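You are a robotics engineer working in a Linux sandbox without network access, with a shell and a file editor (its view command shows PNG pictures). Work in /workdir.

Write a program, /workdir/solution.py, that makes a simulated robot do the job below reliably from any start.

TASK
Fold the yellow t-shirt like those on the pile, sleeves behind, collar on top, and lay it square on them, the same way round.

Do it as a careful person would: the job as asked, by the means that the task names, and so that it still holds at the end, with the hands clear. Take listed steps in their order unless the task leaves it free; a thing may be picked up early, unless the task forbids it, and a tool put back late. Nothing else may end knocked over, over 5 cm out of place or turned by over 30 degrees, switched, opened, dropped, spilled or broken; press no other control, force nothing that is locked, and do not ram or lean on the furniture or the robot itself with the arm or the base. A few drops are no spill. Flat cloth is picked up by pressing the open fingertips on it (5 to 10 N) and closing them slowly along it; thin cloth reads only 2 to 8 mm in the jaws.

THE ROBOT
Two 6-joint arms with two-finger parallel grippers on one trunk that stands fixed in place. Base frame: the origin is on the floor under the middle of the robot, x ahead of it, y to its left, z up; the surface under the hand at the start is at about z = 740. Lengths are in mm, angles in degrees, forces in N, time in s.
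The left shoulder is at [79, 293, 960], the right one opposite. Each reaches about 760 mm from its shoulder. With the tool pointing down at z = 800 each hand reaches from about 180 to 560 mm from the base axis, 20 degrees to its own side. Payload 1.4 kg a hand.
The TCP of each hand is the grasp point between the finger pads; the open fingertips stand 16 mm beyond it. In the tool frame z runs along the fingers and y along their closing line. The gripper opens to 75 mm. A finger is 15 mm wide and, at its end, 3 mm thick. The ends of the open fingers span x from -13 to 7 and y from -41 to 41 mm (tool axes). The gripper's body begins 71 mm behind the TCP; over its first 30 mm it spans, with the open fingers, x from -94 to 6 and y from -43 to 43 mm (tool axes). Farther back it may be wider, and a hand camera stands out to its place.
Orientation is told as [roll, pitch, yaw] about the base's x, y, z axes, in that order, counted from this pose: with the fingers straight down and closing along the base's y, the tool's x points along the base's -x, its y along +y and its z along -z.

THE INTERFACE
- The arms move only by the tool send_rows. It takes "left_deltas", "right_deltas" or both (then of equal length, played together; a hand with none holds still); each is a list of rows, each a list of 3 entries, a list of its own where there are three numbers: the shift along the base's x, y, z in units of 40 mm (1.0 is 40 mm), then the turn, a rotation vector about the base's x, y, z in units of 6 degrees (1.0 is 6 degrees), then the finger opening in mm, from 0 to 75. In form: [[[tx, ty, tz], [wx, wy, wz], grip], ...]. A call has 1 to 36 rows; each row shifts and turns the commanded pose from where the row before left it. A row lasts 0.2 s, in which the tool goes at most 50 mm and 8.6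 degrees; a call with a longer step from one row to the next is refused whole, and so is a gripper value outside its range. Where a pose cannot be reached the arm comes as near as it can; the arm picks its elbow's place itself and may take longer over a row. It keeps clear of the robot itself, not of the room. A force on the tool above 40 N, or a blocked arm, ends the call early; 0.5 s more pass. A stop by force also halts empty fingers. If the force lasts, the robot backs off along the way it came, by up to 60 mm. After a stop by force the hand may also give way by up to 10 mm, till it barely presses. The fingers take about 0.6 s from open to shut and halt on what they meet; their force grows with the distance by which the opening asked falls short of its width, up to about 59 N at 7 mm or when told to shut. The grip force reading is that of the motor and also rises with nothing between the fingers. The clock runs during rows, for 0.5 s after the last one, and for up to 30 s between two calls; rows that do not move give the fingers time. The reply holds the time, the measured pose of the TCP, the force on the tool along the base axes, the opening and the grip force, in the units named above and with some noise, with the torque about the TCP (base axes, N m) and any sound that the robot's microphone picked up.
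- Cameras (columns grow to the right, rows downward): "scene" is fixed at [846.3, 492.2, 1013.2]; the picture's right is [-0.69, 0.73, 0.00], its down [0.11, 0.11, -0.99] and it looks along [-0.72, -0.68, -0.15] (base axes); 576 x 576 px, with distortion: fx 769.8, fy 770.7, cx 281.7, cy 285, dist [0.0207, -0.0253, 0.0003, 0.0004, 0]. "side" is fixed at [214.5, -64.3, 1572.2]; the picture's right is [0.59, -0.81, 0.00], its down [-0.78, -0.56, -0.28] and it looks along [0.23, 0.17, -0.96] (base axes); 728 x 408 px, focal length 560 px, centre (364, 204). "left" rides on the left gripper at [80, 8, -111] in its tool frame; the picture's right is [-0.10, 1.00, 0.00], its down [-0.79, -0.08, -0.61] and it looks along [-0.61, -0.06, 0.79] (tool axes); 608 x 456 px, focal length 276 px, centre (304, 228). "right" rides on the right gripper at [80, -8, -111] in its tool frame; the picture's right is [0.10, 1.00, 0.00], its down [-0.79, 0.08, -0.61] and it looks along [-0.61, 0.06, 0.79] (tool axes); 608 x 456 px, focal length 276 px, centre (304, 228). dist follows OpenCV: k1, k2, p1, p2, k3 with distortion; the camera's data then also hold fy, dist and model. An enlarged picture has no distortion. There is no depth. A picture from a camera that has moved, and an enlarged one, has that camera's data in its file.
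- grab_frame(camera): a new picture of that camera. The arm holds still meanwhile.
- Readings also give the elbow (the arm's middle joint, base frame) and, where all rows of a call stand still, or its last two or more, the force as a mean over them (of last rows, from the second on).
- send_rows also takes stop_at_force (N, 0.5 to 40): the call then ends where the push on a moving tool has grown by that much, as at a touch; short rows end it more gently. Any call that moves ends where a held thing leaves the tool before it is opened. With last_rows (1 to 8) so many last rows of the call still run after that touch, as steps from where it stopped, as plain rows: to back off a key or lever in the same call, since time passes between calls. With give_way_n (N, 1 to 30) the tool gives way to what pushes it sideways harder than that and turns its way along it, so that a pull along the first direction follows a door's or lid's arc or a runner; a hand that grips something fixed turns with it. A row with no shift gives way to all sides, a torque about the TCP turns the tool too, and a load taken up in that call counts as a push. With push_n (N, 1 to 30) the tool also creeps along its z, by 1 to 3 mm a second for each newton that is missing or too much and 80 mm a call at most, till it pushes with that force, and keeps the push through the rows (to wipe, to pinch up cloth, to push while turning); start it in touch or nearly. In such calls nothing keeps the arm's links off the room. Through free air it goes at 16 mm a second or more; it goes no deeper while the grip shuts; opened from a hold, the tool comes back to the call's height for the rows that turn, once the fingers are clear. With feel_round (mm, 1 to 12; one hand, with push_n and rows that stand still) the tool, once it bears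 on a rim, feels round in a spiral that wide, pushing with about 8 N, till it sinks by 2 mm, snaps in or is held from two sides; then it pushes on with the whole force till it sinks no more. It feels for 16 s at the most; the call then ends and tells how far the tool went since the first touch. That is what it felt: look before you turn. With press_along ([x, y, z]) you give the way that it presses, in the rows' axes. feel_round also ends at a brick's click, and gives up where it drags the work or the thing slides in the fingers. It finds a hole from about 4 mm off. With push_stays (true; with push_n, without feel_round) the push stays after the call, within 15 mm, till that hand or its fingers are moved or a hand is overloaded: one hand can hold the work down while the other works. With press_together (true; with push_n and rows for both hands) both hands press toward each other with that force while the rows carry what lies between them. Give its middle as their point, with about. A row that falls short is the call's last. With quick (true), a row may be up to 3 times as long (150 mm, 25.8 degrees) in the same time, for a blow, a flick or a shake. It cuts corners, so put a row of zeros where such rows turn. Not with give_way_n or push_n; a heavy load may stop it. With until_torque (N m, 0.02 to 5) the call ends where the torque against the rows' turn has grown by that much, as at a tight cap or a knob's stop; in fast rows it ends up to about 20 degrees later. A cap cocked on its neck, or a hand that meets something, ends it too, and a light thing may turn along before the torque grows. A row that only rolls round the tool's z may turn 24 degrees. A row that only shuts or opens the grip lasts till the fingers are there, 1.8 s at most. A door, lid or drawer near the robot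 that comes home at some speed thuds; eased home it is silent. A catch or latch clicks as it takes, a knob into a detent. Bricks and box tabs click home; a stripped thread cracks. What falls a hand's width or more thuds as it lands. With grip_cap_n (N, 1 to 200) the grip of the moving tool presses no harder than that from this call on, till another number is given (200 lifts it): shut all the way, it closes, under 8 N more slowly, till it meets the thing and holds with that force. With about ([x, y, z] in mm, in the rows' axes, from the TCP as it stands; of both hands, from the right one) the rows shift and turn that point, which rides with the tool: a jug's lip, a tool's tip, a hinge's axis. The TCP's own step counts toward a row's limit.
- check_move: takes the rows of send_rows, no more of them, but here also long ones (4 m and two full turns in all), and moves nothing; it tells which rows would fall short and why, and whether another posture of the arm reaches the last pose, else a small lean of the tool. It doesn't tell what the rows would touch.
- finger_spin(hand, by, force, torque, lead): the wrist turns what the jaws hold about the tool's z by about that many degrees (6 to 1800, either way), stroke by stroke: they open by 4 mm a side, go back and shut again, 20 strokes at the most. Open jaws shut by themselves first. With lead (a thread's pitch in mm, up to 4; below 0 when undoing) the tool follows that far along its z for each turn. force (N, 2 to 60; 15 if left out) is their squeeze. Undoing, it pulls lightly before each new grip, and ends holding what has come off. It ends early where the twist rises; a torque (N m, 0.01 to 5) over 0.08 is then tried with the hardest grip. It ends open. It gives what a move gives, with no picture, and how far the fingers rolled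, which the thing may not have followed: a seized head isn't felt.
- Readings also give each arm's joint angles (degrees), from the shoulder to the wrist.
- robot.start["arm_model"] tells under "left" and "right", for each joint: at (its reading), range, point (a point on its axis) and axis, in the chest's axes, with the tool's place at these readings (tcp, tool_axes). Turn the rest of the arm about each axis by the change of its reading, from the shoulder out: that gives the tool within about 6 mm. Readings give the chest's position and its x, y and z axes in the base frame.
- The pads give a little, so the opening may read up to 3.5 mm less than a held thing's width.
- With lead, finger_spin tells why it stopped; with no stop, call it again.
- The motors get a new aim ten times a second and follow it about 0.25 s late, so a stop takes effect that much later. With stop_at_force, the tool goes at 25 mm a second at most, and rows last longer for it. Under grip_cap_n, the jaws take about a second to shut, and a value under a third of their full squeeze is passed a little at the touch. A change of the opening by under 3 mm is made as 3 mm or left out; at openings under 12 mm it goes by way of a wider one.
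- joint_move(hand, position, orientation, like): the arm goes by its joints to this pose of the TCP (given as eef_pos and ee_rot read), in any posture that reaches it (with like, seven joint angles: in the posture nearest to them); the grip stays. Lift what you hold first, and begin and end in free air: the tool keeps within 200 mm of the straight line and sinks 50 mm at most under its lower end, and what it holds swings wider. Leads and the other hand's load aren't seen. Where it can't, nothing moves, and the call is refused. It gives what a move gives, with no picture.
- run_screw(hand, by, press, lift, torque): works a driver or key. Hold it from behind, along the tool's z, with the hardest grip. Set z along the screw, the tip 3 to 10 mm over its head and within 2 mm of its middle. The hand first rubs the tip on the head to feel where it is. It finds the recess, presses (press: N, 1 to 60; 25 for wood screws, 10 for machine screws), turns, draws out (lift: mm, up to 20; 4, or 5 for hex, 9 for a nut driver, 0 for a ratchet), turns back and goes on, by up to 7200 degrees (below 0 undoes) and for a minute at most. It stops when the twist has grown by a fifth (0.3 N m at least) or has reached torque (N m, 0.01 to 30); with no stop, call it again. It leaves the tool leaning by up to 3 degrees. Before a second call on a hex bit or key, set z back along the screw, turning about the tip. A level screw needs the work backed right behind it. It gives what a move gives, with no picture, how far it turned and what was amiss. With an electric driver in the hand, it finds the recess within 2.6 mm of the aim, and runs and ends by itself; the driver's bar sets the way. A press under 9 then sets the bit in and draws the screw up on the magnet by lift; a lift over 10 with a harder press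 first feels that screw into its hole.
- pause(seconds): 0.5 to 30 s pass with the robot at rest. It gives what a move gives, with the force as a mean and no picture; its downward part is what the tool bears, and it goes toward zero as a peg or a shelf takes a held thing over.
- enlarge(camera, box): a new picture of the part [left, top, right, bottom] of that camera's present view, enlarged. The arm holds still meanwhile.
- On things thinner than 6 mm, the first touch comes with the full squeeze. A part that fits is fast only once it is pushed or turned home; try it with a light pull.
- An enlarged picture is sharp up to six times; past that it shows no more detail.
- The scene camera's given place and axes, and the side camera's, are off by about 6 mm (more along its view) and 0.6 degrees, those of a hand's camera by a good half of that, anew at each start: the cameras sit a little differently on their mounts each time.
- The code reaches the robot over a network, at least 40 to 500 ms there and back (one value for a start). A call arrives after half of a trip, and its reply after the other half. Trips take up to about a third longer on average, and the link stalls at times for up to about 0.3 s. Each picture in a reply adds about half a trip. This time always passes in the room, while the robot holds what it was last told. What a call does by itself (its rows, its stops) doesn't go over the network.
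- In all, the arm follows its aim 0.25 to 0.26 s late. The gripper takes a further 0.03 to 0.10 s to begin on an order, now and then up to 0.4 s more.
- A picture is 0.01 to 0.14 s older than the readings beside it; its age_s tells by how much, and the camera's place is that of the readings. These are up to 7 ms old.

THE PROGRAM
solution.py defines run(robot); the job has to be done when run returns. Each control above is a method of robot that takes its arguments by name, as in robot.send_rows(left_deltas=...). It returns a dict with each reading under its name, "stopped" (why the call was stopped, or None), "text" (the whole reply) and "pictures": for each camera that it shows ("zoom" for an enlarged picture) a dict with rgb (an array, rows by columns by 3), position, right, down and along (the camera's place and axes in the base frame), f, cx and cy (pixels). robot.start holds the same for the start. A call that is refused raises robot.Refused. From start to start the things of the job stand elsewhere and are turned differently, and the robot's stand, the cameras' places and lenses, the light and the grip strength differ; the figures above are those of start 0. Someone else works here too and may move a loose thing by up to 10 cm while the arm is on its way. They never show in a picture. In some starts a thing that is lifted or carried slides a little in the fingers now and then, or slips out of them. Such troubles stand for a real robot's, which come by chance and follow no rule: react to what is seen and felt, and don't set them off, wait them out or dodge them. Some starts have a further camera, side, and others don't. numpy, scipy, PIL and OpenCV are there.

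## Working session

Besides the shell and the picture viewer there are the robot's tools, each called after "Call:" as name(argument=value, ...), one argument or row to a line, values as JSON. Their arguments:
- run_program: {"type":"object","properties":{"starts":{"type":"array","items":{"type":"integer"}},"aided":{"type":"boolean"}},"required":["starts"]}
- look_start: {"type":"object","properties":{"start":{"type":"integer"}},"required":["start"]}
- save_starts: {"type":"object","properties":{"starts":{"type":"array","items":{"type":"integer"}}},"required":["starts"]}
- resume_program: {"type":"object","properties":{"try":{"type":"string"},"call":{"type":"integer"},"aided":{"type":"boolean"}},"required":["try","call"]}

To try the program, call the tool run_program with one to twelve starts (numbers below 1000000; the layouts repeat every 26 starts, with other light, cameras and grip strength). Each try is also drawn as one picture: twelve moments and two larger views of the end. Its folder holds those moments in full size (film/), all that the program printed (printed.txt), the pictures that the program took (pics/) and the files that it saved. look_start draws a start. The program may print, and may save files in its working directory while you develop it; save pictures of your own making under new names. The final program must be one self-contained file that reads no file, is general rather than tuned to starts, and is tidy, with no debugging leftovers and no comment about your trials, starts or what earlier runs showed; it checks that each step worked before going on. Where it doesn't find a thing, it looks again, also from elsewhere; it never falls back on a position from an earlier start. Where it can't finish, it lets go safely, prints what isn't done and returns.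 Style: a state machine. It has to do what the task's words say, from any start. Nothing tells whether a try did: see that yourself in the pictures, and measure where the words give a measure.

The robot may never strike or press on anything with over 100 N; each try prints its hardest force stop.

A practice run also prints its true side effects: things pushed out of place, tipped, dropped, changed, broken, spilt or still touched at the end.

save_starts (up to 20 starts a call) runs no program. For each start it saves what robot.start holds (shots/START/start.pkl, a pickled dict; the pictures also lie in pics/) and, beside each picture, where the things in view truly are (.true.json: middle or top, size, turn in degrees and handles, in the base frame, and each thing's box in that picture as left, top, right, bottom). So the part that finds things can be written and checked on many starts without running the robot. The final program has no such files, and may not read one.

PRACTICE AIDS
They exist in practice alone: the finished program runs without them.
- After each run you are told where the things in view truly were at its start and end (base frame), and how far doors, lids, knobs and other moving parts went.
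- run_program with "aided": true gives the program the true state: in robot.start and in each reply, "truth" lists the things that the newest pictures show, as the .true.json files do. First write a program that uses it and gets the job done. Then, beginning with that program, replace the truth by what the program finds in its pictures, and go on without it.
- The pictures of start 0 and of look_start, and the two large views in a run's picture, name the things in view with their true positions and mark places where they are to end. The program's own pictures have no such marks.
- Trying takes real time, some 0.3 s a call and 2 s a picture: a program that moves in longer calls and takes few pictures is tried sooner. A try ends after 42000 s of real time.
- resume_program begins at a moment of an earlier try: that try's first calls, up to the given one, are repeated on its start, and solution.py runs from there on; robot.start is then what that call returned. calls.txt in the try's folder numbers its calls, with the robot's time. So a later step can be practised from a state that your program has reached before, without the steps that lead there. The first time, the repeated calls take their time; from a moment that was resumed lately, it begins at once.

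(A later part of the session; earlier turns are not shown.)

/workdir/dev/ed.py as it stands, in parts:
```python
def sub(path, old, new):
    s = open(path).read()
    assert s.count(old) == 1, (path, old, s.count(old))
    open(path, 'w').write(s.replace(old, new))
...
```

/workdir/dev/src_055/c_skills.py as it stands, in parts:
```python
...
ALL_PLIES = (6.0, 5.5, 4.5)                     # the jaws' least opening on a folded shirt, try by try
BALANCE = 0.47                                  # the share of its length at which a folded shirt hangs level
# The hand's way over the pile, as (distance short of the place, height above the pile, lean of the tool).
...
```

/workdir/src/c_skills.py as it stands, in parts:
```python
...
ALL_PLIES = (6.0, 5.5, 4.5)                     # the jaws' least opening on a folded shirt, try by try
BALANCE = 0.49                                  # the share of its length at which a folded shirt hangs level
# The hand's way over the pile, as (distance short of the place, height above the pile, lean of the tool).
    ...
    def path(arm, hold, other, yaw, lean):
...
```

View /workdir/dev/v.jpg

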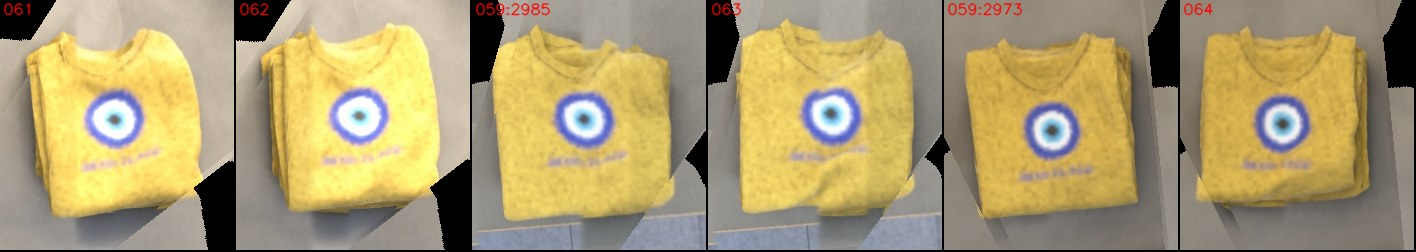

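```bash
cd /workdir; cat > /tmp/e.py <<'EOF'
import sys; sys.path.insert(0,'/workdir/dev')
from ed import *
sub(C,"BALANCE = 0.47 ","BALANCE = 0.49 ")
EOF
grep -q "BALANCE = 0.47" src/c_skills.py && python3 /tmp/e.py; grep -n "BALANCE =\|ARC_BACK\|^TAUT\|^FINGER\|^DROOP" src/*.py; dev/build.sh dev/v0.py; for n in 5 19 21; do python3 dev/dry.py $n 2>&1 | tail -2; done; dev/build.sh; awk 'length>120' solution.py | wc -l; grep -c "truth\|imwrite\|hook" solution.py; cp solution.py dev/solution_065.py; rm -rf dev/src_065; cp -r src dev/src_065
```

```text
src/a_motion.py:12:FINGER = 15.0                                   # a finger's width
src/c_skills.py:80:TAUT, ROLL_ON = 20, 6                           # the pull that lays the collar flat, and how far it rolls the fold on
src/c_skills.py:84:BALANCE = 0.49                                  # the share of its length at which a folded shirt hangs level
src/d_job.py:8:DROOP = 12.0                                    # the length that is lost where the collar sinks over the hem
The shirt lies folded on the pile.
dry 5 sim 227 s, real 9 s
The shirt lies folded on the pile.
dry 19 sim 234 s, real 10 s
The shirt lies folded on the pile.
dry 21 sim 236 s, real 9 s
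0
0
```

Call:
run_program(
  starts=[2988,2989,3002,3003,3004,3005,3006,3007,3008,3009,3010,3011],
)

```text
start 2988: the program ran to its end; ended at 416 s after 304 calls; force stops 0; side effects: none; picture: runs/065_start2988/film.png
truly, at the start (base frame, mm): yellow t-shirt middle [505.0, 106.0, 742.0], its own corners (two of the hem, then the upper outer ends) [[291.0, -83.0, 742.0], [258.0, 248.0, 742.0], [594.0, 368.0, 743.0], [644.0, -134.0, 743.0]], the middle of its top edge [707.0, 126.0, 742.0], 100% lying open; folded yellow t-shirt middle [475.0, -348.0, 792.0], turned -101.0 degrees; folded yellow t-shirt middle [477.0, -363.0, 771.0], turned -100.0 degrees; folded yellow t-shirt middle [483.0, -356.0, 750.0], turned -102.0 degrees
truly, at the end (base frame, mm): yellow t-shirt middle [470.0, -341.0, 815.0], its own corners (two of the hem, then the upper outer ends) [[552.0, -337.0, 811.0], [533.0, -394.0, 811.0], [507.0, -290.0, 812.0], [488.0, -399.0, 817.0]], the middle of its top edge [580.0, -375.0, 804.0], 27% lying open; folded yellow t-shirt middle [475.0, -348.0, 792.0], turned -101.0 degrees; folded yellow t-shirt middle [477.0, -363.0, 771.0], turned -100.0 degrees; folded yellow t-shirt middle [483.0, -356.0, 750.0], turned -102.0 degrees
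The shirt lies folded on the pile.

start 2989: the program ran to its end; ended at 380 s after 304 calls; force stops 0; side effects: none; picture: runs/065_start2989/film.png
truly, at the start (base frame, mm): yellow t-shirt middle [540.0, 103.0, 742.0], its own corners (two of the hem, then the upper outer ends) [[302.0, -54.0, 742.0], [316.0, 279.0, 742.0], [666.0, 350.0, 743.0], [644.0, -154.0, 743.0]], the middle of its top edge [743.0, 94.0, 742.0], 100% lying open; folded yellow t-shirt middle [492.0, -352.0, 792.0], turned -91.0 degrees; folded yellow t-shirt middle [497.0, -359.0, 771.0], turned -90.0 degrees; folded yellow t-shirt middle [501.0, -355.0, 750.0], turned -93.0 degrees
truly, at the end (base frame, mm): yellow t-shirt middle [484.0, -356.0, 815.0], its own corners (two of the hem, then the upper outer ends) [[567.0, -323.0, 812.0], [571.0, -395.0, 811.0], [489.0, -343.0, 807.0], [516.0, -399.0, 818.0]], the middle of its top edge [594.0, -357.0, 804.0], 28% lying open; folded yellow t-shirt middle [492.0, -352.0, 792.0], turned -91.0 degrees; folded yellow t-shirt middle [497.0, -359.0, 771.0], turned -90.0 degrees; folded yellow t-shirt middle [501.0, -355.0, 750.0], turned -93.0 degrees
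The shirt lies folded on the pile.

start 3002: the program ran to its end; ended at 393 s after 275 calls; force stops 0; side effects: none; picture: runs/065_start3002/film.png
truly, at the start (base frame, mm): yellow t-shirt middle [498.0, -28.0, 742.0], its own corners (two of the hem, then the upper outer ends) [[225.0, -112.0, 742.0], [331.0, 203.0, 742.0], [687.0, 175.0, 743.0], [527.0, -304.0, 743.0]], the middle of its top edge [690.0, -92.0, 742.0], 100% lying open; folded yellow t-shirt middle [357.0, -497.0, 792.0], turned -101.0 degrees; folded yellow t-shirt middle [358.0, -511.0, 771.0], turned -100.0 degrees; folded yellow t-shirt middle [365.0, -505.0, 750.0], turned -102.0 degrees
truly, at the end (base frame, mm): yellow t-shirt middle [347.0, -501.0, 816.0], its own corners (two of the hem, then the upper outer ends) [[417.0, -486.0, 812.0], [402.0, -536.0, 811.0], [385.0, -456.0, 811.0], [387.0, -560.0, 819.0]], the middle of its top edge [457.0, -531.0, 804.0], 28% lying open; folded yellow t-shirt middle [357.0, -497.0, 792.0], turned -101.0 degrees; folded yellow t-shirt middle [358.0, -511.0, 771.0], turned -100.0 degrees; folded yellow t-shirt middle [365.0, -505.0, 750.0], turned -102.0 degrees
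The shirt lies folded on the pile.

start 3003: the program ran to its end; ended at 391 s after 298 calls; force stops 0; side effects: none; picture: runs/065_start3003/film.png
truly, at the start (base frame, mm): yellow t-shirt middle [487.0, 62.0, 742.0], its own corners (two of the hem, then the upper outer ends) [[233.0, -67.0, 742.0], [284.0, 262.0, 742.0], [639.0, 294.0, 743.0], [562.0, -205.0, 743.0]], the middle of its top edge [687.0, 31.0, 742.0], 100% lying open; folded yellow t-shirt middle [371.0, -384.0, 792.0], turned -90.0 degrees; folded yellow t-shirt middle [378.0, -390.0, 771.0], turned -88.0 degrees; folded yellow t-shirt middle [381.0, -385.0, 750.0], turned -91.0 degrees
truly, at the end (base frame, mm): yellow t-shirt middle [362.0, -386.0, 816.0], its own corners (two of the hem, then the upper outer ends) [[428.0, -371.0, 812.0], [425.0, -428.0, 813.0], [380.0, -350.0, 811.0], [411.0, -408.0, 812.0]], the middle of its top edge [475.0, -394.0, 804.0], 28% lying open; folded yellow t-shirt middle [371.0, -384.0, 792.0], turned -90.0 degrees; folded yellow t-shirt middle [378.0, -390.0, 771.0], turned -88.0 degrees; folded yellow t-shirt middle [381.0, -385.0, 750.0], turned -91.0 degrees
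The shirt lies folded on the pile.

start 3004: the program ran to its end; ended at 379 s after 300 calls; force stops 0; side effects: none; picture: runs/065_start3004/film.png
truly, at the start (base frame, mm): yellow t-shirt middle [513.0, 156.0, 742.0], its own corners (two of the hem, then the upper outer ends) [[299.0, -33.0, 742.0], [266.0, 298.0, 742.0], [602.0, 418.0, 743.0], [652.0, -84.0, 743.0]], the middle of its top edge [715.0, 176.0, 742.0], 100% lying open; folded yellow t-shirt middle [519.0, -361.0, 792.0], turned -97.0 degrees; folded yellow t-shirt middle [522.0, -372.0, 771.0], turned -95.0 degrees; folded yellow t-shirt middle [528.0, -369.0, 750.0], turned -98.0 degrees
truly, at the end (base frame, mm): yellow t-shirt middle [501.0, -369.0, 814.0], its own corners (two of the hem, then the upper outer ends) [[584.0, -363.0, 812.0], [574.0, -420.0, 810.0], [515.0, -330.0, 812.0], [528.0, -410.0, 815.0]], the middle of its top edge [619.0, -379.0, 804.0], 30% lying open; folded yellow t-shirt middle [519.0, -361.0, 792.0], turned -97.0 degrees; folded yellow t-shirt middle [522.0, -372.0, 771.0], turned -95.0 degrees; folded yellow t-shirt middle [528.0, -369.0, 750.0], turned -98.0 degrees
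The shirt lies folded on the pile.

start 3005: the program ran to its end; ended at 352 s after 304 calls; force stops 0; side effects: none; picture: runs/065_start3005/film.png
truly, at the start (base frame, mm): yellow t-shirt middle [441.0, -20.0, 742.0], its own corners (two of the hem, then the upper outer ends) [[193.0, -161.0, 742.0], [228.0, 170.0, 742.0], [581.0, 219.0, 743.0], [529.0, -283.0, 743.0]], the middle of its top edge [643.0, -41.0, 742.0], 100% lying open; folded yellow t-shirt middle [388.0, -470.0, 792.0], turned -91.0 degrees; folded yellow t-shirt middle [393.0, -477.0, 771.0], turned -90.0 degrees; folded yellow t-shirt middle [397.0, -473.0, 750.0], turned -92.0 degrees
truly, at the end (base frame, mm): yellow t-shirt middle [376.0, -477.0, 816.0], its own corners (two of the hem, then the upper outer ends) [[470.0, -449.0, 818.0], [457.0, -520.0, 807.0], [383.0, -443.0, 811.0], [397.0, -531.0, 822.0]], the middle of its top edge [482.0, -465.0, 811.0], 26% lying open; folded yellow t-shirt middle [388.0, -470.0, 792.0], turned -91.0 degrees; folded yellow t-shirt middle [393.0, -477.0, 771.0], turned -90.0 degrees; folded yellow t-shirt middle [397.0, -473.0, 750.0], turned -92.0 degrees
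The shirt lies folded on the pile.

start 3006: the program ran to its end; ended at 466 s after 371 calls; force stops 0; side effects: none; picture: runs/065_start3006/film.png
truly, at the start (base frame, mm): yellow t-shirt middle [520.0, 83.0, 742.0], its own corners (two of the hem, then the upper outer ends) [[281.0, -73.0, 742.0], [297.0, 260.0, 742.0], [646.0, 330.0, 743.0], [623.0, -175.0, 743.0]], the middle of its top edge [723.0, 73.0, 742.0], 100% lying open; folded yellow t-shirt middle [421.0, -392.0, 792.0], turned -121.0 degrees; folded yellow t-shirt middle [418.0, -396.0, 771.0], turned -120.0 degrees; folded yellow t-shirt middle [426.0, -394.0, 750.0], turned -122.0 degrees
truly, at the end (base frame, mm): yellow t-shirt middle [410.0, -381.0, 815.0], its own corners (two of the hem, then the upper outer ends) [[475.0, -411.0, 811.0], [439.0, -456.0, 817.0], [475.0, -362.0, 812.0], [415.0, -439.0, 824.0]], the middle of its top edge [503.0, -444.0, 804.0], 29% lying open; folded yellow t-shirt middle [421.0, -392.0, 792.0], turned -121.0 degrees; folded yellow t-shirt middle [418.0, -396.0, 771.0], turned -120.0 degrees; folded yellow t-shirt middle [426.0, -394.0, 750.0], turned -122.0 degrees
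Trouble in lay_on: the jaws do not hold all layers of the shirt
The shirt lies folded on the pile.

start 3007: the program ran to its end; ended at 389 s after 301 calls; force stops 0; side effects: none; picture: runs/065_start3007/film.png
truly, at the start (base frame, mm): yellow t-shirt middle [503.0, 83.0, 742.0], its own corners (two of the hem, then the upper outer ends) [[287.0, -103.0, 742.0], [258.0, 229.0, 742.0], [596.0, 344.0, 743.0], [639.0, -159.0, 743.0]], the middle of its top edge [705.0, 100.0, 742.0], 100% lying open; folded yellow t-shirt middle [433.0, -355.0, 792.0], turned -112.0 degrees; folded yellow t-shirt middle [432.0, -362.0, 771.0], turned -111.0 degrees; folded yellow t-shirt middle [439.0, -357.0, 750.0], turned -114.0 degrees
truly, at the end (base frame, mm): yellow t-shirt middle [420.0, -350.0, 816.0], its own corners (two of the hem, then the upper outer ends) [[510.0, -352.0, 813.0], [471.0, -404.0, 817.0], [436.0, -351.0, 807.0], [418.0, -387.0, 819.0]], the middle of its top edge [526.0, -396.0, 804.0], 29% lying open; folded yellow t-shirt middle [433.0, -355.0, 792.0], turned -112.0 degrees; folded yellow t-shirt middle [432.0, -362.0, 771.0], turned -111.0 degrees; folded yellow t-shirt middle [439.0, -357.0, 750.0], turned -114.0 degrees
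The shirt lies folded on the pile.

start 3008: the program ran to its end; ended at 366 s after 299 calls; force stops 0; side effects: none; picture: runs/065_start3008/film.png
truly, at the start (base frame, mm): yellow t-shirt middle [536.0, 105.0, 742.0], its own corners (two of the hem, then the upper outer ends) [[315.0, -75.0, 742.0], [295.0, 258.0, 742.0], [636.0, 364.0, 743.0], [666.0, -140.0, 743.0]], the middle of its top edge [739.0, 117.0, 742.0], 100% lying open; folded yellow t-shirt middle [435.0, -304.0, 792.0], turned -106.0 degrees; folded yellow t-shirt middle [435.0, -315.0, 771.0], turned -105.0 degrees; folded yellow t-shirt middle [442.0, -309.0, 750.0], turned -108.0 degrees
truly, at the end (base frame, mm): yellow t-shirt middle [425.0, -298.0, 815.0], its own corners (two of the hem, then the upper outer ends) [[513.0, -307.0, 816.0], [493.0, -352.0, 811.0], [461.0, -252.0, 812.0], [450.0, -334.0, 814.0]], the middle of its top edge [532.0, -335.0, 805.0], 27% lying open; folded yellow t-shirt middle [435.0, -304.0, 792.0], turned -106.0 degrees; folded yellow t-shirt middle [435.0, -315.0, 771.0], turned -105.0 degrees; folded yellow t-shirt middle [442.0, -309.0, 750.0], turned -108.0 degrees
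The shirt lies folded on the pile.

start 3009: the program ran to its end; ended at 307 s after 270 calls; force stops 0; side effects: none; picture: runs/065_start3009/film.png
truly, at the start (base frame, mm): yellow t-shirt middle [496.0, -42.0, 742.0], its own corners (two of the hem, then the upper outer ends) [[243.0, -173.0, 742.0], [291.0, 156.0, 742.0], [646.0, 191.0, 743.0], [573.0, -308.0, 743.0]], the middle of its top edge [697.0, -71.0, 742.0], 100% lying open; folded yellow t-shirt middle [491.0, -580.0, 792.0], turned -74.0 degrees; folded yellow t-shirt middle [497.0, -584.0, 771.0], turned -73.0 degrees; folded yellow t-shirt middle [501.0, -575.0, 750.0], turned -76.0 degrees
truly, at the end (base frame, mm): yellow t-shirt middle [484.0, -590.0, 815.0], its own corners (two of the hem, then the upper outer ends) [[541.0, -540.0, 811.0], [559.0, -605.0, 814.0], [508.0, -631.0, 812.0], [528.0, -629.0, 826.0]], the middle of its top edge [585.0, -549.0, 804.0], 29% lying open; folded yellow t-shirt middle [491.0, -580.0, 792.0], turned -74.0 degrees; folded yellow t-shirt middle [497.0, -584.0, 771.0], turned -73.0 degrees; folded yellow t-shirt middle [501.0, -575.0, 750.0], turned -76.0 degrees
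The shirt lies folded on the pile.

start 3010: the program ran to its end; ended at 412 s after 338 calls; force stops 0; side effects: none; picture: runs/065_start3010/film.png
truly, at the start (base frame, mm): yellow t-shirt middle [455.0, 21.0, 742.0], its own corners (two of the hem, then the upper outer ends) [[230.0, -153.0, 742.0], [218.0, 179.0, 742.0], [561.0, 277.0, 743.0], [579.0, -227.0, 743.0]], the middle of its top edge [658.0, 28.0, 742.0], 100% lying open; folded yellow t-shirt middle [406.0, -447.0, 792.0], turned -90.0 degrees; folded yellow t-shirt middle [412.0, -454.0, 771.0], turned -89.0 degrees; folded yellow t-shirt middle [415.0, -450.0, 750.0], turned -92.0 degrees
truly, at the end (base frame, mm): yellow t-shirt middle [390.0, -436.0, 815.0], its own corners (two of the hem, then the upper outer ends) [[480.0, -394.0, 812.0], [478.0, -497.0, 812.0], [394.0, -405.0, 809.0], [405.0, -469.0, 818.0]], the middle of its top edge [502.0, -440.0, 804.0], 27% lying open; folded yellow t-shirt middle [406.0, -447.0, 792.0], turned -90.0 degrees; folded yellow t-shirt middle [412.0, -454.0, 771.0], turned -89.0 degrees; folded yellow t-shirt middle [415.0, -450.0, 750.0], turned -92.0 degrees
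Trouble in lay_on: the jaws do not hold all layers of the shirt
The shirt lies folded on the pile.

start 3011: the program ran to its end; ended at 412 s after 359 calls; force stops 0; side effects: none; picture: runs/065_start3011/film.png
truly, at the start (base frame, mm): yellow t-shirt middle [533.0, -136.0, 742.0], its own corners (two of the hem, then the upper outer ends) [[299.0, -299.0, 742.0], [305.0, 34.0, 742.0], [651.0, 114.0, 742.0], [644.0, -390.0, 743.0]], the middle of its top edge [736.0, -140.0, 742.0], 100% lying open; folded yellow t-shirt middle [405.0, -557.0, 792.0], turned -96.0 degrees; folded yellow t-shirt middle [408.0, -568.0, 771.0], turned -95.0 degrees; folded yellow t-shirt middle [414.0, -564.0, 750.0], turned -98.0 degrees
truly, at the end (base frame, mm): yellow t-shirt middle [389.0, -546.0, 816.0], its own corners (two of the hem, then the upper outer ends) [[461.0, -511.0, 813.0], [435.0, -597.0, 813.0], [435.0, -513.0, 811.0], [413.0, -581.0, 814.0]], the middle of its top edge [499.0, -562.0, 804.0], 28% lying open; folded yellow t-shirt middle [405.0, -557.0, 792.0], turned -96.0 degrees; folded yellow t-shirt middle [408.0, -568.0, 771.0], turned -95.0 degrees; folded yellow t-shirt middle [414.0, -564.0, 750.0], turned -98.0 degrees
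Trouble in lay_on: the jaws do not hold all layers of the shirt
The shirt lies folded on the pile.
```

Call:
save_starts(
  starts=[2988,2989,3002,3003,3004,3005,3006,3007,3008,3009,3010,3011],
)

```text
shots/2988: start.pkl, pics/000_scene.true.json, pics/000_right.true.json, pics/000_left.true.json, pics/000_side.true.json
shots/2989: start.pkl, pics/000_scene.true.json, pics/000_right.true.json, pics/000_left.true.json, pics/000_side.true.json
shots/3002: start.pkl, pics/000_scene.true.json, pics/000_right.true.json, pics/000_left.true.json, pics/000_side.true.json
shots/3003: start.pkl, pics/000_scene.true.json, pics/000_right.true.json, pics/000_left.true.json, pics/000_side.true.json
shots/3004: start.pkl, pics/000_scene.true.json, pics/000_right.true.json, pics/000_left.true.json, pics/000_side.true.json
shots/3005: start.pkl, pics/000_scene.true.json, pics/000_right.true.json, pics/000_left.true.json, pics/000_side.true.json
shots/3006: start.pkl, pics/000_scene.true.json, pics/000_right.true.json, pics/000_left.true.json, pics/000_side.true.json
shots/3007: start.pkl, pics/000_scene.true.json, pics/000_right.true.json, pics/000_left.true.json, pics/000_side.true.json
shots/3008: start.pkl, pics/000_scene.true.json, pics/000_right.true.json, pics/000_left.true.json, pics/000_side.true.json
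shots/3009: start.pkl, pics/000_scene.true.json, pics/000_right.true.json, pics/000_left.true.json, pics/000_side.true.json
shots/3010: start.pkl, pics/000_scene.true.json, pics/000_right.true.json, pics/000_left.true.json, pics/000_side.true.json
shots/3011: start.pkl, pics/000_scene.true.json, pics/000_right.true.json, pics/000_left.true.json, pics/000_side.true.json
```

```bash
cd /workdir; python3 dev/meas.py 065
```

```text
2988 pile 216x180 folded 224x188 | beyond pile (near far right left) [-2 14  0 30] | print off [13 -1 27]
2989 pile 218x184 folded 220x188 | beyond pile (near far right left) [-2  8  4  8] | print off [ 7 -6 30]
3002 pile 215x181 folded 233x174 | beyond pile (near far right left) [ 0 12 10  2] | print off [ 19 -18  30]
3003 pile 216x180 folded 229x184 | beyond pile (near far right left) [ 0 12  6  4] | print off [18 -7 31]
3004 pile 214x180 folded 227x192 | beyond pile (near far right left) [ 6  8 12  4] | print off [ 8 -5 25]
3005 pile 215x180 folded 212x188 | beyond pile (near far right left) [ 0 -2 26  0] | print off [ 1 -1 30]
3006 pile 216x178 folded 226x184 | beyond pile (near far right left) [ 6 10  6 32] | print off [12  4 28]
3007 pile 219x180 folded 224x190 | beyond pile (near far right left) [ 2  6  0 32] | print off [ 9  2 31]
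3008 pile 215x178 folded 221x184 | beyond pile (near far right left) [ 4  6  0 22] | print off [ 6 -1 30]
3009 pile 215x178 folded 230x182 | beyond pile (near far right left) [ 8 10 22  2] | print off [17 -7 29]
3010 pile 214x182 folded 218x182 | beyond pile (near far right left) [ 4  2  0 14] | print off [ 0  3 28]
3011 pile 222x186 folded 241x190 | beyond pile (near far right left) [ 8  8 28 14] | print off [14  2 28]
```

View /workdir/dev/v.jpg

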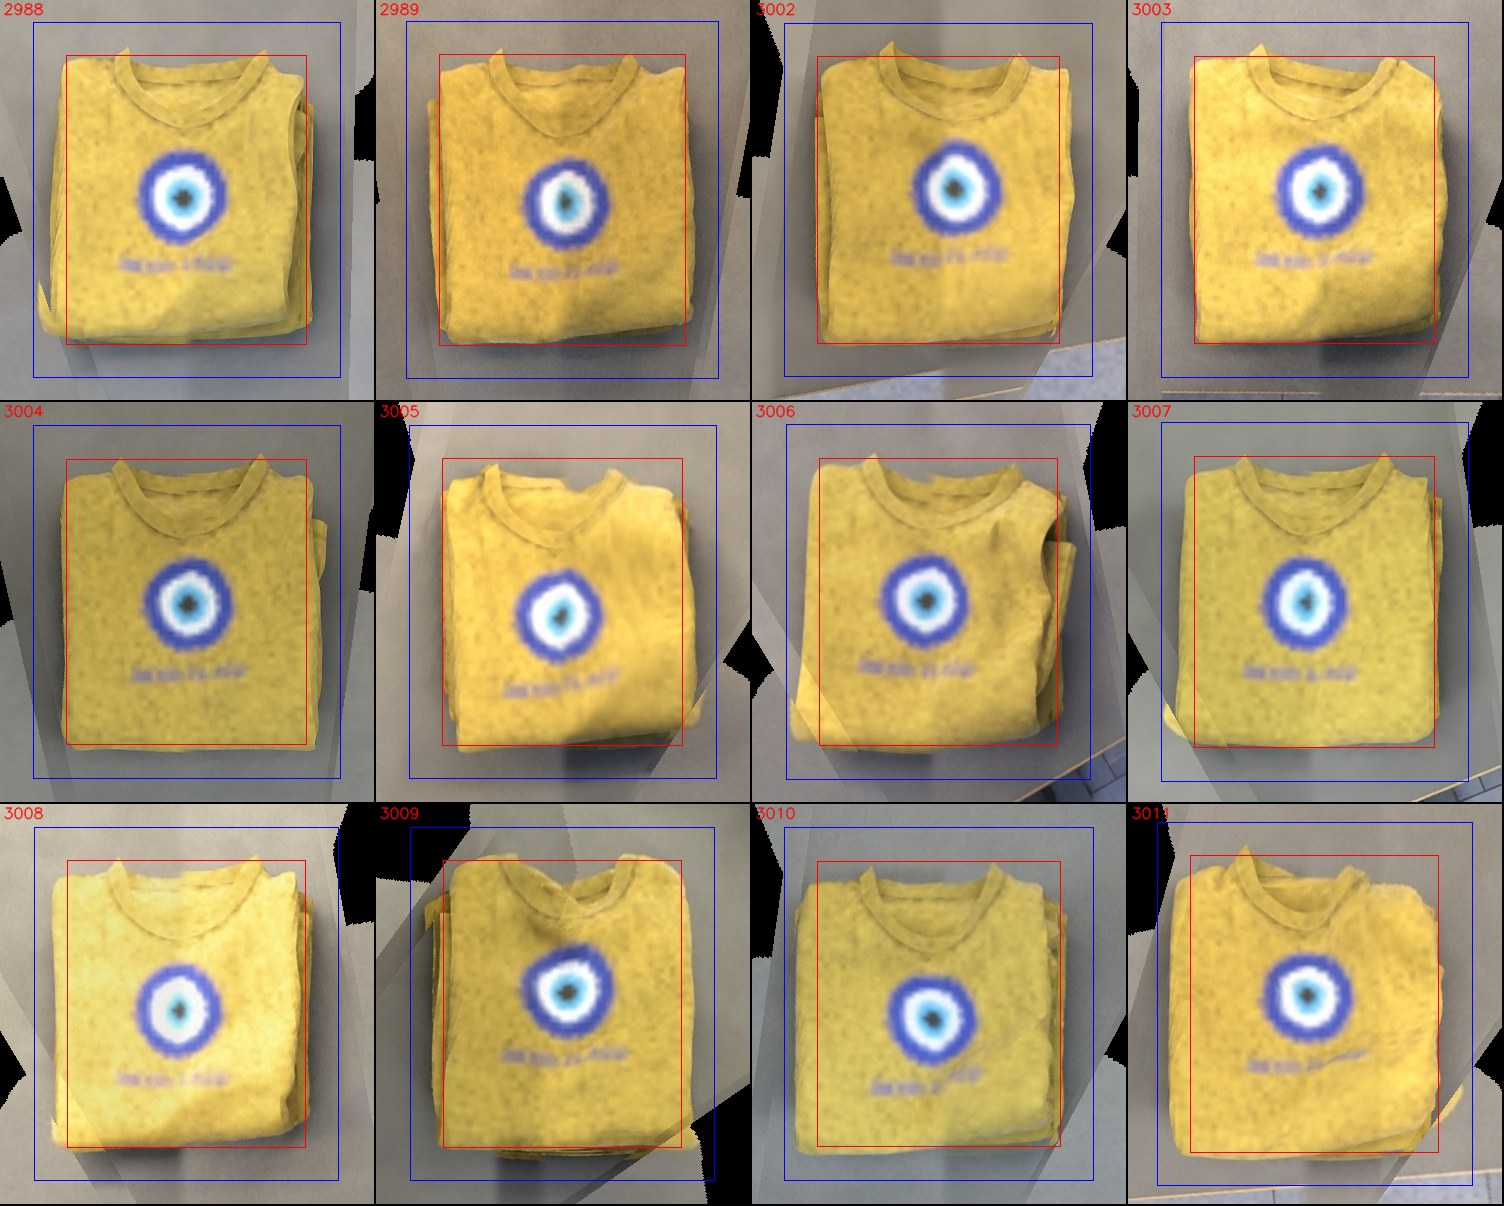

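```bash
cd /workdir && cmp solution.py dev/solution_065.py && wc -l solution.py && ls && cat dev/meas.py
```

```text
1485 solution.py
__pycache__
dev
pics
runs
shots
solution.py
src
start0
"""meas.py RUN [starts]: measure a clean run from its recorded pictures (needs shots/START)"""
import sys,json; sys.path.insert(0,'/workdir/dev')
from sheet import *
from multiprocessing import Pool
def one(d):
    n=d.split('start')[1]; st=pickle.load(open('/workdir/shots/%s/start.pkl'%n,'rb')); rig=Rig(FakeRobot(st)); mount={}
    for a in rig.arms:
        v=View(rig,a,st['pictures'][a.name]); mount[a]=v.mount_place,v.mount_axes
    def load(p):
        a=getattr(rig,p[:-4].split('_')[-1]); j=json.load(open(p[:-4]+'.json')); j['rgb']=cv2.imread(p)[...,::-1].copy()
        tool=Rotation.from_matrix(np.array([j['right'],j['down'],j['along']]).T@mount[a][1].T).as_matrix(); tcp=np.array(j['position'])-tool@mount[a][0]
        e=a.errors; a.errors=np.zeros(15); q=a.solve(Pose(tcp+tool@TIP,tool,0),a.zero,margin=-3); a.errors=e; a.q=q
        return a,j
    P=[p for p in sorted(glob.glob(d+'/pics/*.png')) if '/000_' not in p]; V=[]
    for k in range(0,10,2):
        L=[load(p) for p in P[k:k+2]]; V+=[View(rig,a,j) for a,j in L]
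    balance(V); fit_shirt(V,match_pattern(Plan(V))[0],PATTERN,True)
    rig.left.q=rig.left.solve(rig.rest(rig.left),rig.left.zero)
    get=lambda ps:[View(rig,*load(p)) for p in ps]
    E,B,K=get(P[-4:]),get(P[-9:-5]),get(P[-13:-9])
    near=find_pile(E); mark=find_print(B,np.r_[near[:2],802]); pile=measure_folded(B,mark,mark[2]-5)
    m=np.r_[pile.frame.point(pile.length/2,STAGE)[:2],PACKAGE+12]; pk=measure_folded(K,m,PACKAGE,pile.frame.angle)
    patch=Patch(E,pile.frame,(110,0),mark[2]+8,((-120,340),(-220,220)))
    s=patch.sides(-np.inf,np.inf); e=patch.ends(-np.inf,np.inf); b=pile.patch.sides(-np.inf,np.inf); c=pile.patch.ends(-np.inf,np.inf)
    over=[c[:,1].min()-e[:,1].min(),e[:,2].max()-c[:,2].max(),b[:,1].min()-s[:,1].min(),s[:,2].max()-b[:,2].max()]
    pr=find_print(E,np.r_[pile.middle()[:2],mark[2]+22]); off=None if pr is None else np.r_[pile.frame.local(pr)-pile.frame.local(mark),pr[2]-mark[2]].round().astype(int)
    f=Frame(*pile.middle()[:2],pile.frame.angle); us=np.arange(150,-150,-.75); vs=np.arange(140,-140,-.75)
    Q=f.point(*np.meshgrid(us,vs,indexing='ij'),mark[2]+22); im=tot=0
    for v in E:
        px=v.project(Q); w=(sample(v.clear,px)>.99)*np.exp(-np.abs(f.local(v.place)[1]-vs)[None]/4-abs(f.local(v.place)[0])/8)
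        im=im+w[...,None]*sample(v.rgb,px); tot=tot+w
    im=np.ascontiguousarray((im/np.maximum(tot,1e-200)[...,None]).astype(np.uint8)[...,::-1])
    for g,col in ((0,(0,0,255)),(25,(255,0,0))):
        h,w=(pile.length/2+g)/.75,(pile.width/2+g)/.75; cv2.rectangle(im,(int(140/.75-w),int(200-h)),(int(140/.75+w),int(200+h)),col,1)
    return '%s pile %.0fx%.0f folded %.0fx%.0f | beyond pile (near far right left) %s | print off %s'%(n,pile.length,pile.width,pk.length,pk.width,np.round(over).astype(int),off),label(im,n)
if __name__=='__main__':
    R=Pool(4).map(one,dirs(sys.argv[1],sys.argv[2:])); ims=[r[1] for r in R]
    for r in R: print(r[0])
    cv2.imwrite('/workdir/dev/v.jpg',grid([ims[k:k+4] for k in range(0,len(ims),4)]),[cv2.IMWRITE_JPEG_QUALITY,88])
```

```bash
cd /workdir && sed -n 1,420p solution.py
```

```text
"""Fold a t-shirt that lies face down and lay it square on the pile beside it."""
from collections import Counter

import cv2
import numpy as np
from scipy.spatial.transform import Rotation

TABLE = 740.0                                   # height of the work surface
UP = np.array([0.0, 0.0, 1.0])
TOOL_DOWN = np.diag([-1.0, 1.0, -1.0])
TIP = np.array([-3.0, 0.0, 16.0])               # between the fingertips, tool axes
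FINGER = 15.0                                   # a finger's width
JOINTS = [0, 1, 3, 4, 5, 6]                     # the readings that are real joints
STICTION = np.array([0.35, 1.1, 1.0, 1.1, 0.4, 0.7])     # degrees a joint trails its aim
SOFTNESS = np.array([0.72, 0.72, 0.72, 5.7, 5.7, 5.7])   # degrees per N m
CAMERA = np.array([83.0, 0.0, -127.0])          # a hand's camera from the fingertips, tool axes


class Trouble(Exception):
    """A step could not be carried out as planned."""


# ---------------------------------------------------------------- geometry

def turn(axis, degrees):
    """Rotation matrix about a unit axis."""
    x, y, z = axis
    c, s = np.cos(np.radians(degrees)), np.sin(np.radians(degrees))
    k = 1 - c
    return np.array([[c + x * x * k, x * y * k - z * s, x * z * k + y * s],
                     [y * x * k + z * s, c + y * y * k, y * z * k - x * s],
                     [z * x * k - y * s, z * y * k + x * s, c + z * z * k]])


def rotvec(matrix):
    return Rotation.from_matrix(matrix).as_rotvec(degrees=True)


def from_rotvec(vector):
    angle = np.linalg.norm(vector)
    return turn(vector / angle, angle) if angle > 1e-9 else np.eye(3)


def attitude(roll=0.0, pitch=0.0, yaw=0.0):
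    """Tool axes for the robot's own roll, pitch and yaw."""
    return turn(UP, yaw) @ turn((0, 1, 0), pitch) @ turn((1, 0, 0), roll) @ TOOL_DOWN


def heading(degrees):
    return np.array([np.cos(np.radians(degrees)), np.sin(np.radians(degrees)), 0.0])


def bearing(vector):
    return float(np.degrees(np.arctan2(vector[1], vector[0])))


def wrap(degrees):
    return (degrees + 180.0) % 360.0 - 180.0


def ease(count):
    """Fractions of a motion that starts and ends softly, without the leading zero."""
    t = np.arange(1, count + 1) / count
    return 0.4 * t + 0.6 * (3 - 2 * t) * t * t


class Frame:
    """A place on the table: u runs along the heading, v to its left."""

    def __init__(self, x, y, angle):
        self.origin = np.array([x, y, 0.0])
        self.angle = float(angle)
        self.u, self.v = heading(angle), heading(angle + 90)

    def point(self, u, v, z=TABLE):
        return self.origin + np.multiply.outer(u, self.u) + np.multiply.outer(v, self.v) + z * UP

    def local(self, points):
        offset = np.asarray(points)[..., :2] - self.origin[:2]
        return np.stack([offset @ self.u[:2], offset @ self.v[:2]], -1)


class Pose:
    """Fingertip place, tool axes, finger opening and downward press of one hand."""

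    def __init__(self, tip, axes, grip, press=0.0):
        self.tip, self.axes, self.grip, self.press = np.array(tip, float), axes, grip, press

    def but(self, shift=0.0, **changes):
        fields = dict(tip=self.tip + shift, axes=self.axes, grip=self.grip, press=self.press)
        return Pose(**{**fields, **changes})

    def toward(self, other, t):
        axes = from_rotvec(t * rotvec(other.axes @ self.axes.T)) @ self.axes
        return Pose(self.tip + t * (other.tip - self.tip), axes,
                    self.grip + t * (other.grip - self.grip),
                    self.press + t * (other.press - self.press))


# ---------------------------------------------------------------- the arms

class Arm:
    """Kinematics, calibration and command state of one arm."""

    def __init__(self, name, start):
        model, chest = start["arm_model"][name], np.array(start["chest position"])
        self.name, self.side = name, 1 if name == "left" else -1
        self.zero = np.array(model["at"])[JOINTS]
        self.limits = np.array(model["range"])[JOINTS]
        self.points = np.array(model["point"])[JOINTS] + chest
        axes = np.array(model["axis"])[JOINTS]
        self.axes = axes / np.linalg.norm(axes, axis=1)[:, None]
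        self.tcp = np.array(model["tcp"]) + chest
        self.tool = Rotation.from_matrix(np.array(model["tool_axes"]).T).as_matrix()
        self.errors = np.zeros(15)      # joint zeros, camera turn and shift, base shift
        self.tones = 0.1, 0.5           # how yellow the bare table and the cloth are to its camera
        self.read(start)
        self.aim = self.q.copy()        # the joint angles that the robot is commanded to
        self.trim = np.zeros(6)
        self.goal = self.pose()

    def read(self, reply):
        self.q = np.array(reply[self.name + "_joint angles"])[JOINTS]
        self.gap = reply[self.name + "_finger_gap"]

    def holds(self):
        """Whether there is cloth between the jaws."""
        return self.goal.grip == 0 and 0.6 < self.gap < 25

    def chain(self, q):
        """TCP, tool axes, and every joint's point and axis at these joint angles."""
        rot, shift, points, axes = np.eye(3), np.zeros(3), [], []
        for point, axis, angle in zip(self.points, self.axes, q - self.zero):
            points.append(rot @ point + shift)
            axes.append(rot @ axis)
            step = turn(axis, angle)
            shift = shift + rot @ (point - step @ point)
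            rot = rot @ step
        return rot @ self.tcp + shift, rot @ self.tool, np.array(points), np.array(axes)

    def true_chain(self, q, errors=None):
        errors = self.errors if errors is None else errors
        tcp, tool, points, axes = self.chain(q + errors[:6])
        return tcp + errors[12:], tool, points + errors[12:], axes

    def pose(self, q=None):
        tcp, tool, _, _ = self.true_chain(self.q if q is None else q)
        return Pose(tcp + tool @ TIP, tool, self.gap)

    def solve(self, pose, seed=None, margin=3.5):
        """Joint readings that put the hand at the pose, or None."""
        q = np.array(self.q if seed is None else seed)
        target = pose.tip - pose.axes @ TIP
        low, high = self.limits[:, 0] + margin, self.limits[:, 1] - margin
        low[2] = 20 + margin                    # the elbow is never stretched straight
        for _ in range(40):
            tcp, tool, points, axes = self.true_chain(q)
            miss = np.r_[target - tcp, 200 * np.radians(rotvec(pose.axes @ tool.T))]
            if np.linalg.norm(miss) < 0.3:
                return q
            jacobian = np.c_[np.cross(axes, tcp - points), 200 * axes].T
            step = np.degrees(jacobian.T @ np.linalg.solve(jacobian @ jacobian.T + 100 * np.eye(6), miss))
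            moved = np.clip(q + step * min(1.0, 25 / np.abs(step).max()), low, high)
            if np.abs(moved - q).max() < 0.01:
                break
            q = moved
        return None

    def leans(self, tips, yaws, least=0.0):
        """For a path of tips, tool axes that lean about the closing line no more than reach demands."""
        pitches, q = [least], self.zero
        for tip, yaw in zip(tips, np.broadcast_to(yaws, len(tips))):
            tip = tip + 15 * heading(bearing(tip - self.points[0]))       # reach to spare
            for pitch in np.arange(max(least, pitches[-1] - 4), 62, 2):
                found = self.solve(Pose(tip, attitude(0, -pitch, yaw), 0), q, margin=5)
                if found is not None:
                    break
            else:
                raise Trouble(f"the {self.name} hand does not reach {np.round(tip)}")
            q = found
            pitches.append(pitch)
        steps = np.abs(np.subtract.outer(np.arange(len(tips)), np.arange(len(tips))))
        pitches = (np.array(pitches[1:]) - 3.0 * steps).max(1)
        return [attitude(0, -pitch, yaw) for pitch, yaw in zip(pitches, np.broadcast_to(yaws, len(tips)))]

    def within_reach(self, path, seed=None):
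        """The path with the tool tipped away from the shoulder, or toward it, as far as reach demands."""
        def tipped(pose, degrees):
            return pose.but(axes=turn(heading(bearing(pose.tip - self.points[0]) + 90), -degrees) @ pose.axes)
        needs, q = [], self.q if seed is None else seed
        for pose in path:
            last = needs[-1] if needs else 0
            for degrees in sorted(range(-40, 70, 2), key=lambda d: abs(d - np.sign(last) * max(abs(last) - 4, 0))):
                found = self.solve(tipped(pose, degrees), q, margin=5)
                if found is not None:
                    break
            else:
                raise Trouble(f"the {self.name} hand does not reach {np.round(pose.tip)}")
            q = found
            needs.append(degrees)
        slope = 2.5 * np.abs(np.subtract.outer(np.arange(len(path)), np.arange(len(path))))
        needs = np.maximum(needs - slope, 0).max(1) + np.minimum(needs + slope, 0).min(1)
        return [tipped(pose, degrees) for pose, degrees in zip(path, needs)]

    def aims(self, poses):
        """Joint commands for the poses, with a lead for friction and for the press."""
        q, commands = self.q, []
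        drag = np.clip((self.aim - self.q) / STICTION, -1, 1)
        for pose in poses:
            ahead = self.solve(pose, q, margin=1)
            if ahead is None:
                raise Trouble(f"the {self.name} hand does not reach {np.round(pose.tip)}")
            drag = np.clip(drag + (ahead - q) / 0.25, -1, 1)
            q = ahead
            _, _, points, axes = self.true_chain(q)
            torque = np.cross(axes, pose.tip - points) @ (-pose.press * UP) / 1000
            command = q + STICTION * drag + SOFTNESS * torque + self.trim
            commands.append(np.clip(command, self.limits[:, 0] + 1.5, self.limits[:, 1] - 1.5))
        return commands

    def rows(self, commands, grips):
        """Rows for send_rows, and for each the share that it uses of the longest step allowed."""
        tcp, tool, _, _ = self.chain(self.aim)
        rows, shares = [], []
        for command, grip in zip(commands, grips):
            next_tcp, next_tool, _, _ = self.chain(command)
            shift, spin = next_tcp - tcp, rotvec(next_tool @ tool.T)
            rows.append([(shift / 40).tolist(), (spin / 6).tolist(), float(np.clip(grip, 0, 75))])
            shares.append(max(np.linalg.norm(shift) / 48, np.linalg.norm(spin) / 8.3))
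            tcp, tool = next_tcp, next_tool
        return rows, shares


class Rig:
    """Moves both arms along poses given in true coordinates."""

    def __init__(self, robot):
        self.robot = robot
        self.left, self.right = Arm("left", robot.start), Arm("right", robot.start)
        self.arms = (self.left, self.right)
        self.doubted = None             # where the shirt was last thought to have moved from

    def other(self, arm):
        return self.right if arm is self.left else self.left

    def take(self, reply):
        for arm in self.arms:
            arm.read(reply)

    def plan(self, paths):
        """Rows for paths played together; a step that is too long is split."""
        count = max(len(path) for path in paths.values())
        paths = {arm: path + [path[-1]] * (count - len(path)) for arm, path in paths.items()}
        aims = {arm: arm.aims(path) for arm, path in paths.items()}
        shares = [arm.rows(aims[arm], [0] * count)[1] for arm in paths]
        parts = np.ceil(np.max(shares, 0) * 1.02 + 1e-6).astype(int)
        plans = {}
        for arm, path in paths.items():
            commands, grips = [], []
            for before, after, pose, n in zip([arm.aim] + aims[arm], aims[arm], path, parts):
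                commands += [before + (after - before) * k / n for k in range(1, n + 1)]
                grips += [pose.grip] * n
            plans[arm] = commands, arm.rows(commands, grips)[0]
        return plans

    def follow(self, paths):
        """Play one list of poses per arm. Raises Trouble where the robot stops or falls short."""
        plans = self.plan(paths)
        count = len(next(iter(plans.values()))[0])
        for first in range(0, count, 36):
            last = min(first + 36, count)
            deltas = {arm.name + "_deltas": rows[first:last] for arm, (_, rows) in plans.items()}
            reply = self.robot.send_rows(**deltas)
            self.take(reply)
            short = [f"{key}: {reply[key]}" for key in reply if "out of reach" in key]
            if reply["stopped"] or short:
                for arm in paths:
                    arm.aim, arm.trim = arm.q.copy(), np.zeros(6)
                    arm.goal = arm.pose().but(grip=paths[arm][0].grip)
                raise Trouble(str(reply["stopped"] or short[0]))
            for arm, (commands, _) in plans.items():
                arm.aim = commands[last - 1]
        for arm, path in paths.items():
            arm.goal = path[-1]

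    def carry(self, paths):
        """Follow paths on which the tools may tip as reach demands."""
        self.follow({arm: arm.within_reach(path) for arm, path in paths.items()})

    def hindrance(self, paths):
        """What keeps the arms from following the paths; nothing if they stay clear of the robot and of each other."""
        stride = -(-max(len(path) for path in paths.values()) // 35)
        thinned = {arm: path[stride - 1::stride] + path[-1:] for arm, path in paths.items()}
        try:
            deltas = {arm.name + "_deltas": arm.rows(arm.aims(path), [pose.grip for pose in path])[0]
                      for arm, path in thinned.items()}
        except Trouble as trouble:
            return str(trouble)
        verdict = self.robot.check_move(**deltas)["text"]
        return "" if "every row is in reach" in verdict else verdict

    def allows(self, paths):
        return not self.hindrance(paths)

    @staticmethod
    def line(legs, speed=30.0, spin=6.0):
        """Straight paths of equal length, for {arm: (from, to)}; speeds are per row."""
        count = 1
        for start, end in legs.values():
            count = max(count, np.linalg.norm(end.tip - start.tip) / speed,
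                        np.linalg.norm(rotvec(end.axes @ start.axes.T)) / spin)
        return {arm: [start.toward(end, t).but(grip=end.grip) for t in ease(int(np.ceil(count)))]
                for arm, (start, end) in legs.items()}

    def route(self, *stations, speed=30.0, spin=6.0):
        """Paths through stations, each a dict of poses by arm."""
        at = {arm: arm.goal for station in stations for arm in station}
        paths = {arm: [] for arm in at}
        for station in stations:
            legs = {arm: (at[arm], station.get(arm, at[arm])) for arm in at}
            for arm, part in self.line(legs, speed, spin).items():
                paths[arm] += part
            at.update(station)
        return paths

    def go(self, *stations, speed=30.0, spin=6.0):
        self.follow(self.route(*stations, speed=speed, spin=spin))

    def sweep(self, station):
        """Paths to a station through free air, straight in the joints."""
        legs, count = {}, 1
        for arm, pose in station.items():
            start, end = arm.solve(arm.goal, margin=0), arm.solve(pose, arm.zero)
            if end is None:
                raise Trouble(f"the {arm.name} hand does not reach {np.round(pose.tip)}")
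            legs[arm] = arm.q if start is None else start, end
            count = max(count, np.linalg.norm(pose.tip - arm.goal.tip) / 36,
                        np.linalg.norm(rotvec(pose.axes @ arm.goal.axes.T)) / 6.3)
        paths = {}
        for arm, (start, end) in legs.items():
            floor = min(arm.goal.tip[2], station[arm].tip[2])
            poses = [arm.pose(start + t * (end - start)) for t in ease(int(count) + 1)]
            paths[arm] = [pose.but(max(floor - pose.tip[2], 0) * UP, grip=station[arm].grip) for pose in poses]
        return paths

    def tries(self, station):
        """Move to the station if there is a clear way; tells whether there was."""
        for way in (self.sweep, self.route):
            paths = way(station)
            if self.allows(paths):
                self.follow(paths)
                return True
        return False

    def travel(self, station):
        """Bring empty hands to a station: together, or one by one with the other out of the way."""
        station = {arm: arm.within_reach([pose], arm.zero)[0] for arm, pose in station.items()}
        if self.tries(station):
            return
        waiting = [arm for arm in self.arms if not arm.holds()]
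        for lift in (0, 0, 40):
            for arm in waiting if lift else ():
                self.tries({arm: arm.within_reach([arm.goal.but(lift * UP)])[0]})
            waiting = [arm for arm in waiting if not self.tries({arm: self.rest(arm)})]
        for arm, pose in station.items():
            if not self.tries({arm: pose}):
                raise Trouble(f"the {arm.name} hand finds no clear way to {np.round(pose.tip)}")

    @staticmethod
    def rest(arm):
        return Pose((340, arm.side * 250, 945), attitude(), 0)

    def withdraw(self):
        """From any state: open the jaws, lift the hands and bring the arms to rest by their joints."""
        for arm in self.arms:
            lift = np.clip(TABLE + 150 - arm.pose().tip[2], 0, 120)
            rows = [[[0, 0, share * lift / 40], [0, 0, 0], 30] for share in (0, 0.1, 0.2, 0.2, 0.25, 0.25)]
            self.take(self.robot.send_rows(**{arm.name + "_deltas": rows}))
        for arm in self.arms:
            pose = self.rest(arm)
            q = arm.solve(pose, arm.zero)
            tcp, tool, _, _ = arm.chain(q)
            angles = Rotation.from_matrix(tool @ TOOL_DOWN.T).as_euler("xyz", degrees=True)
            try:
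                self.take(self.robot.joint_move(hand=arm.name, position=tcp.tolist(), orientation=angles.tolist(),
                                                like=np.insert(q, 2, 0).tolist()))
            except self.robot.Refused:
                q, pose = arm.q.copy(), arm.pose()
            arm.aim, arm.goal = q, pose.but(grip=30)

    def settle(self, arms):
        """Take out what friction has left between the hands and their goals."""
        for attempt in range(2):
            off = [arm for arm in arms if np.linalg.norm(arm.pose().tip - arm.goal.tip) > 2]
            if not off:
                break
            for arm in off:
                wanted = arm.solve(arm.goal, margin=0)
                if attempt and wanted is not None:
                    arm.trim = np.clip(0.8 * (wanted - arm.q), -1.5, 1.5)
            self.follow({arm: [arm.goal] * 2 for arm in off})
        for arm in arms:
            arm.trim = np.zeros(6)


# ---------------------------------------------------------------- seeing

CLOTH, PACKAGE = TABLE + 3, TABLE + 12          # heights of the flat shirt's outline and of the folded one's
# Half of a t-shirt's outline as (along from the hem, across from the middle): hem corner,
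# armpit, lower and upper end of the sleeve, shoulder, collar. It is fitted to what is seen.
PATTERN = np.array([(0, 166.5), (262, 167), (246.5, 204.5), (341, 264), (405.5, 152), (441, 62)])
# The top edge from the middle outward, as (across, along from the collar's tips).
COLLAR_LINE = np.array([(0, -12), (25, -10), (38, -5), (51, 0), (62, -7), (152, -43)])
HAND_MASK = np.array([(304, 178), (326, 188), (345, 235), (404, 290), (412, 322), (492, 332), (500, 456),
                      (108, 456), (116, 332), (196, 322), (204, 290), (263, 235), (282, 188)])
IS_CLOTH = 0.42                                 # of the way from the table's colour to the shirt's
ERROR_SPREAD = np.array([1.5, 1.5, 1.5, 3, 3, 3] + [0.4] * 3 + [3] * 3 + [6] * 3)


def yellowness(rgb):
```

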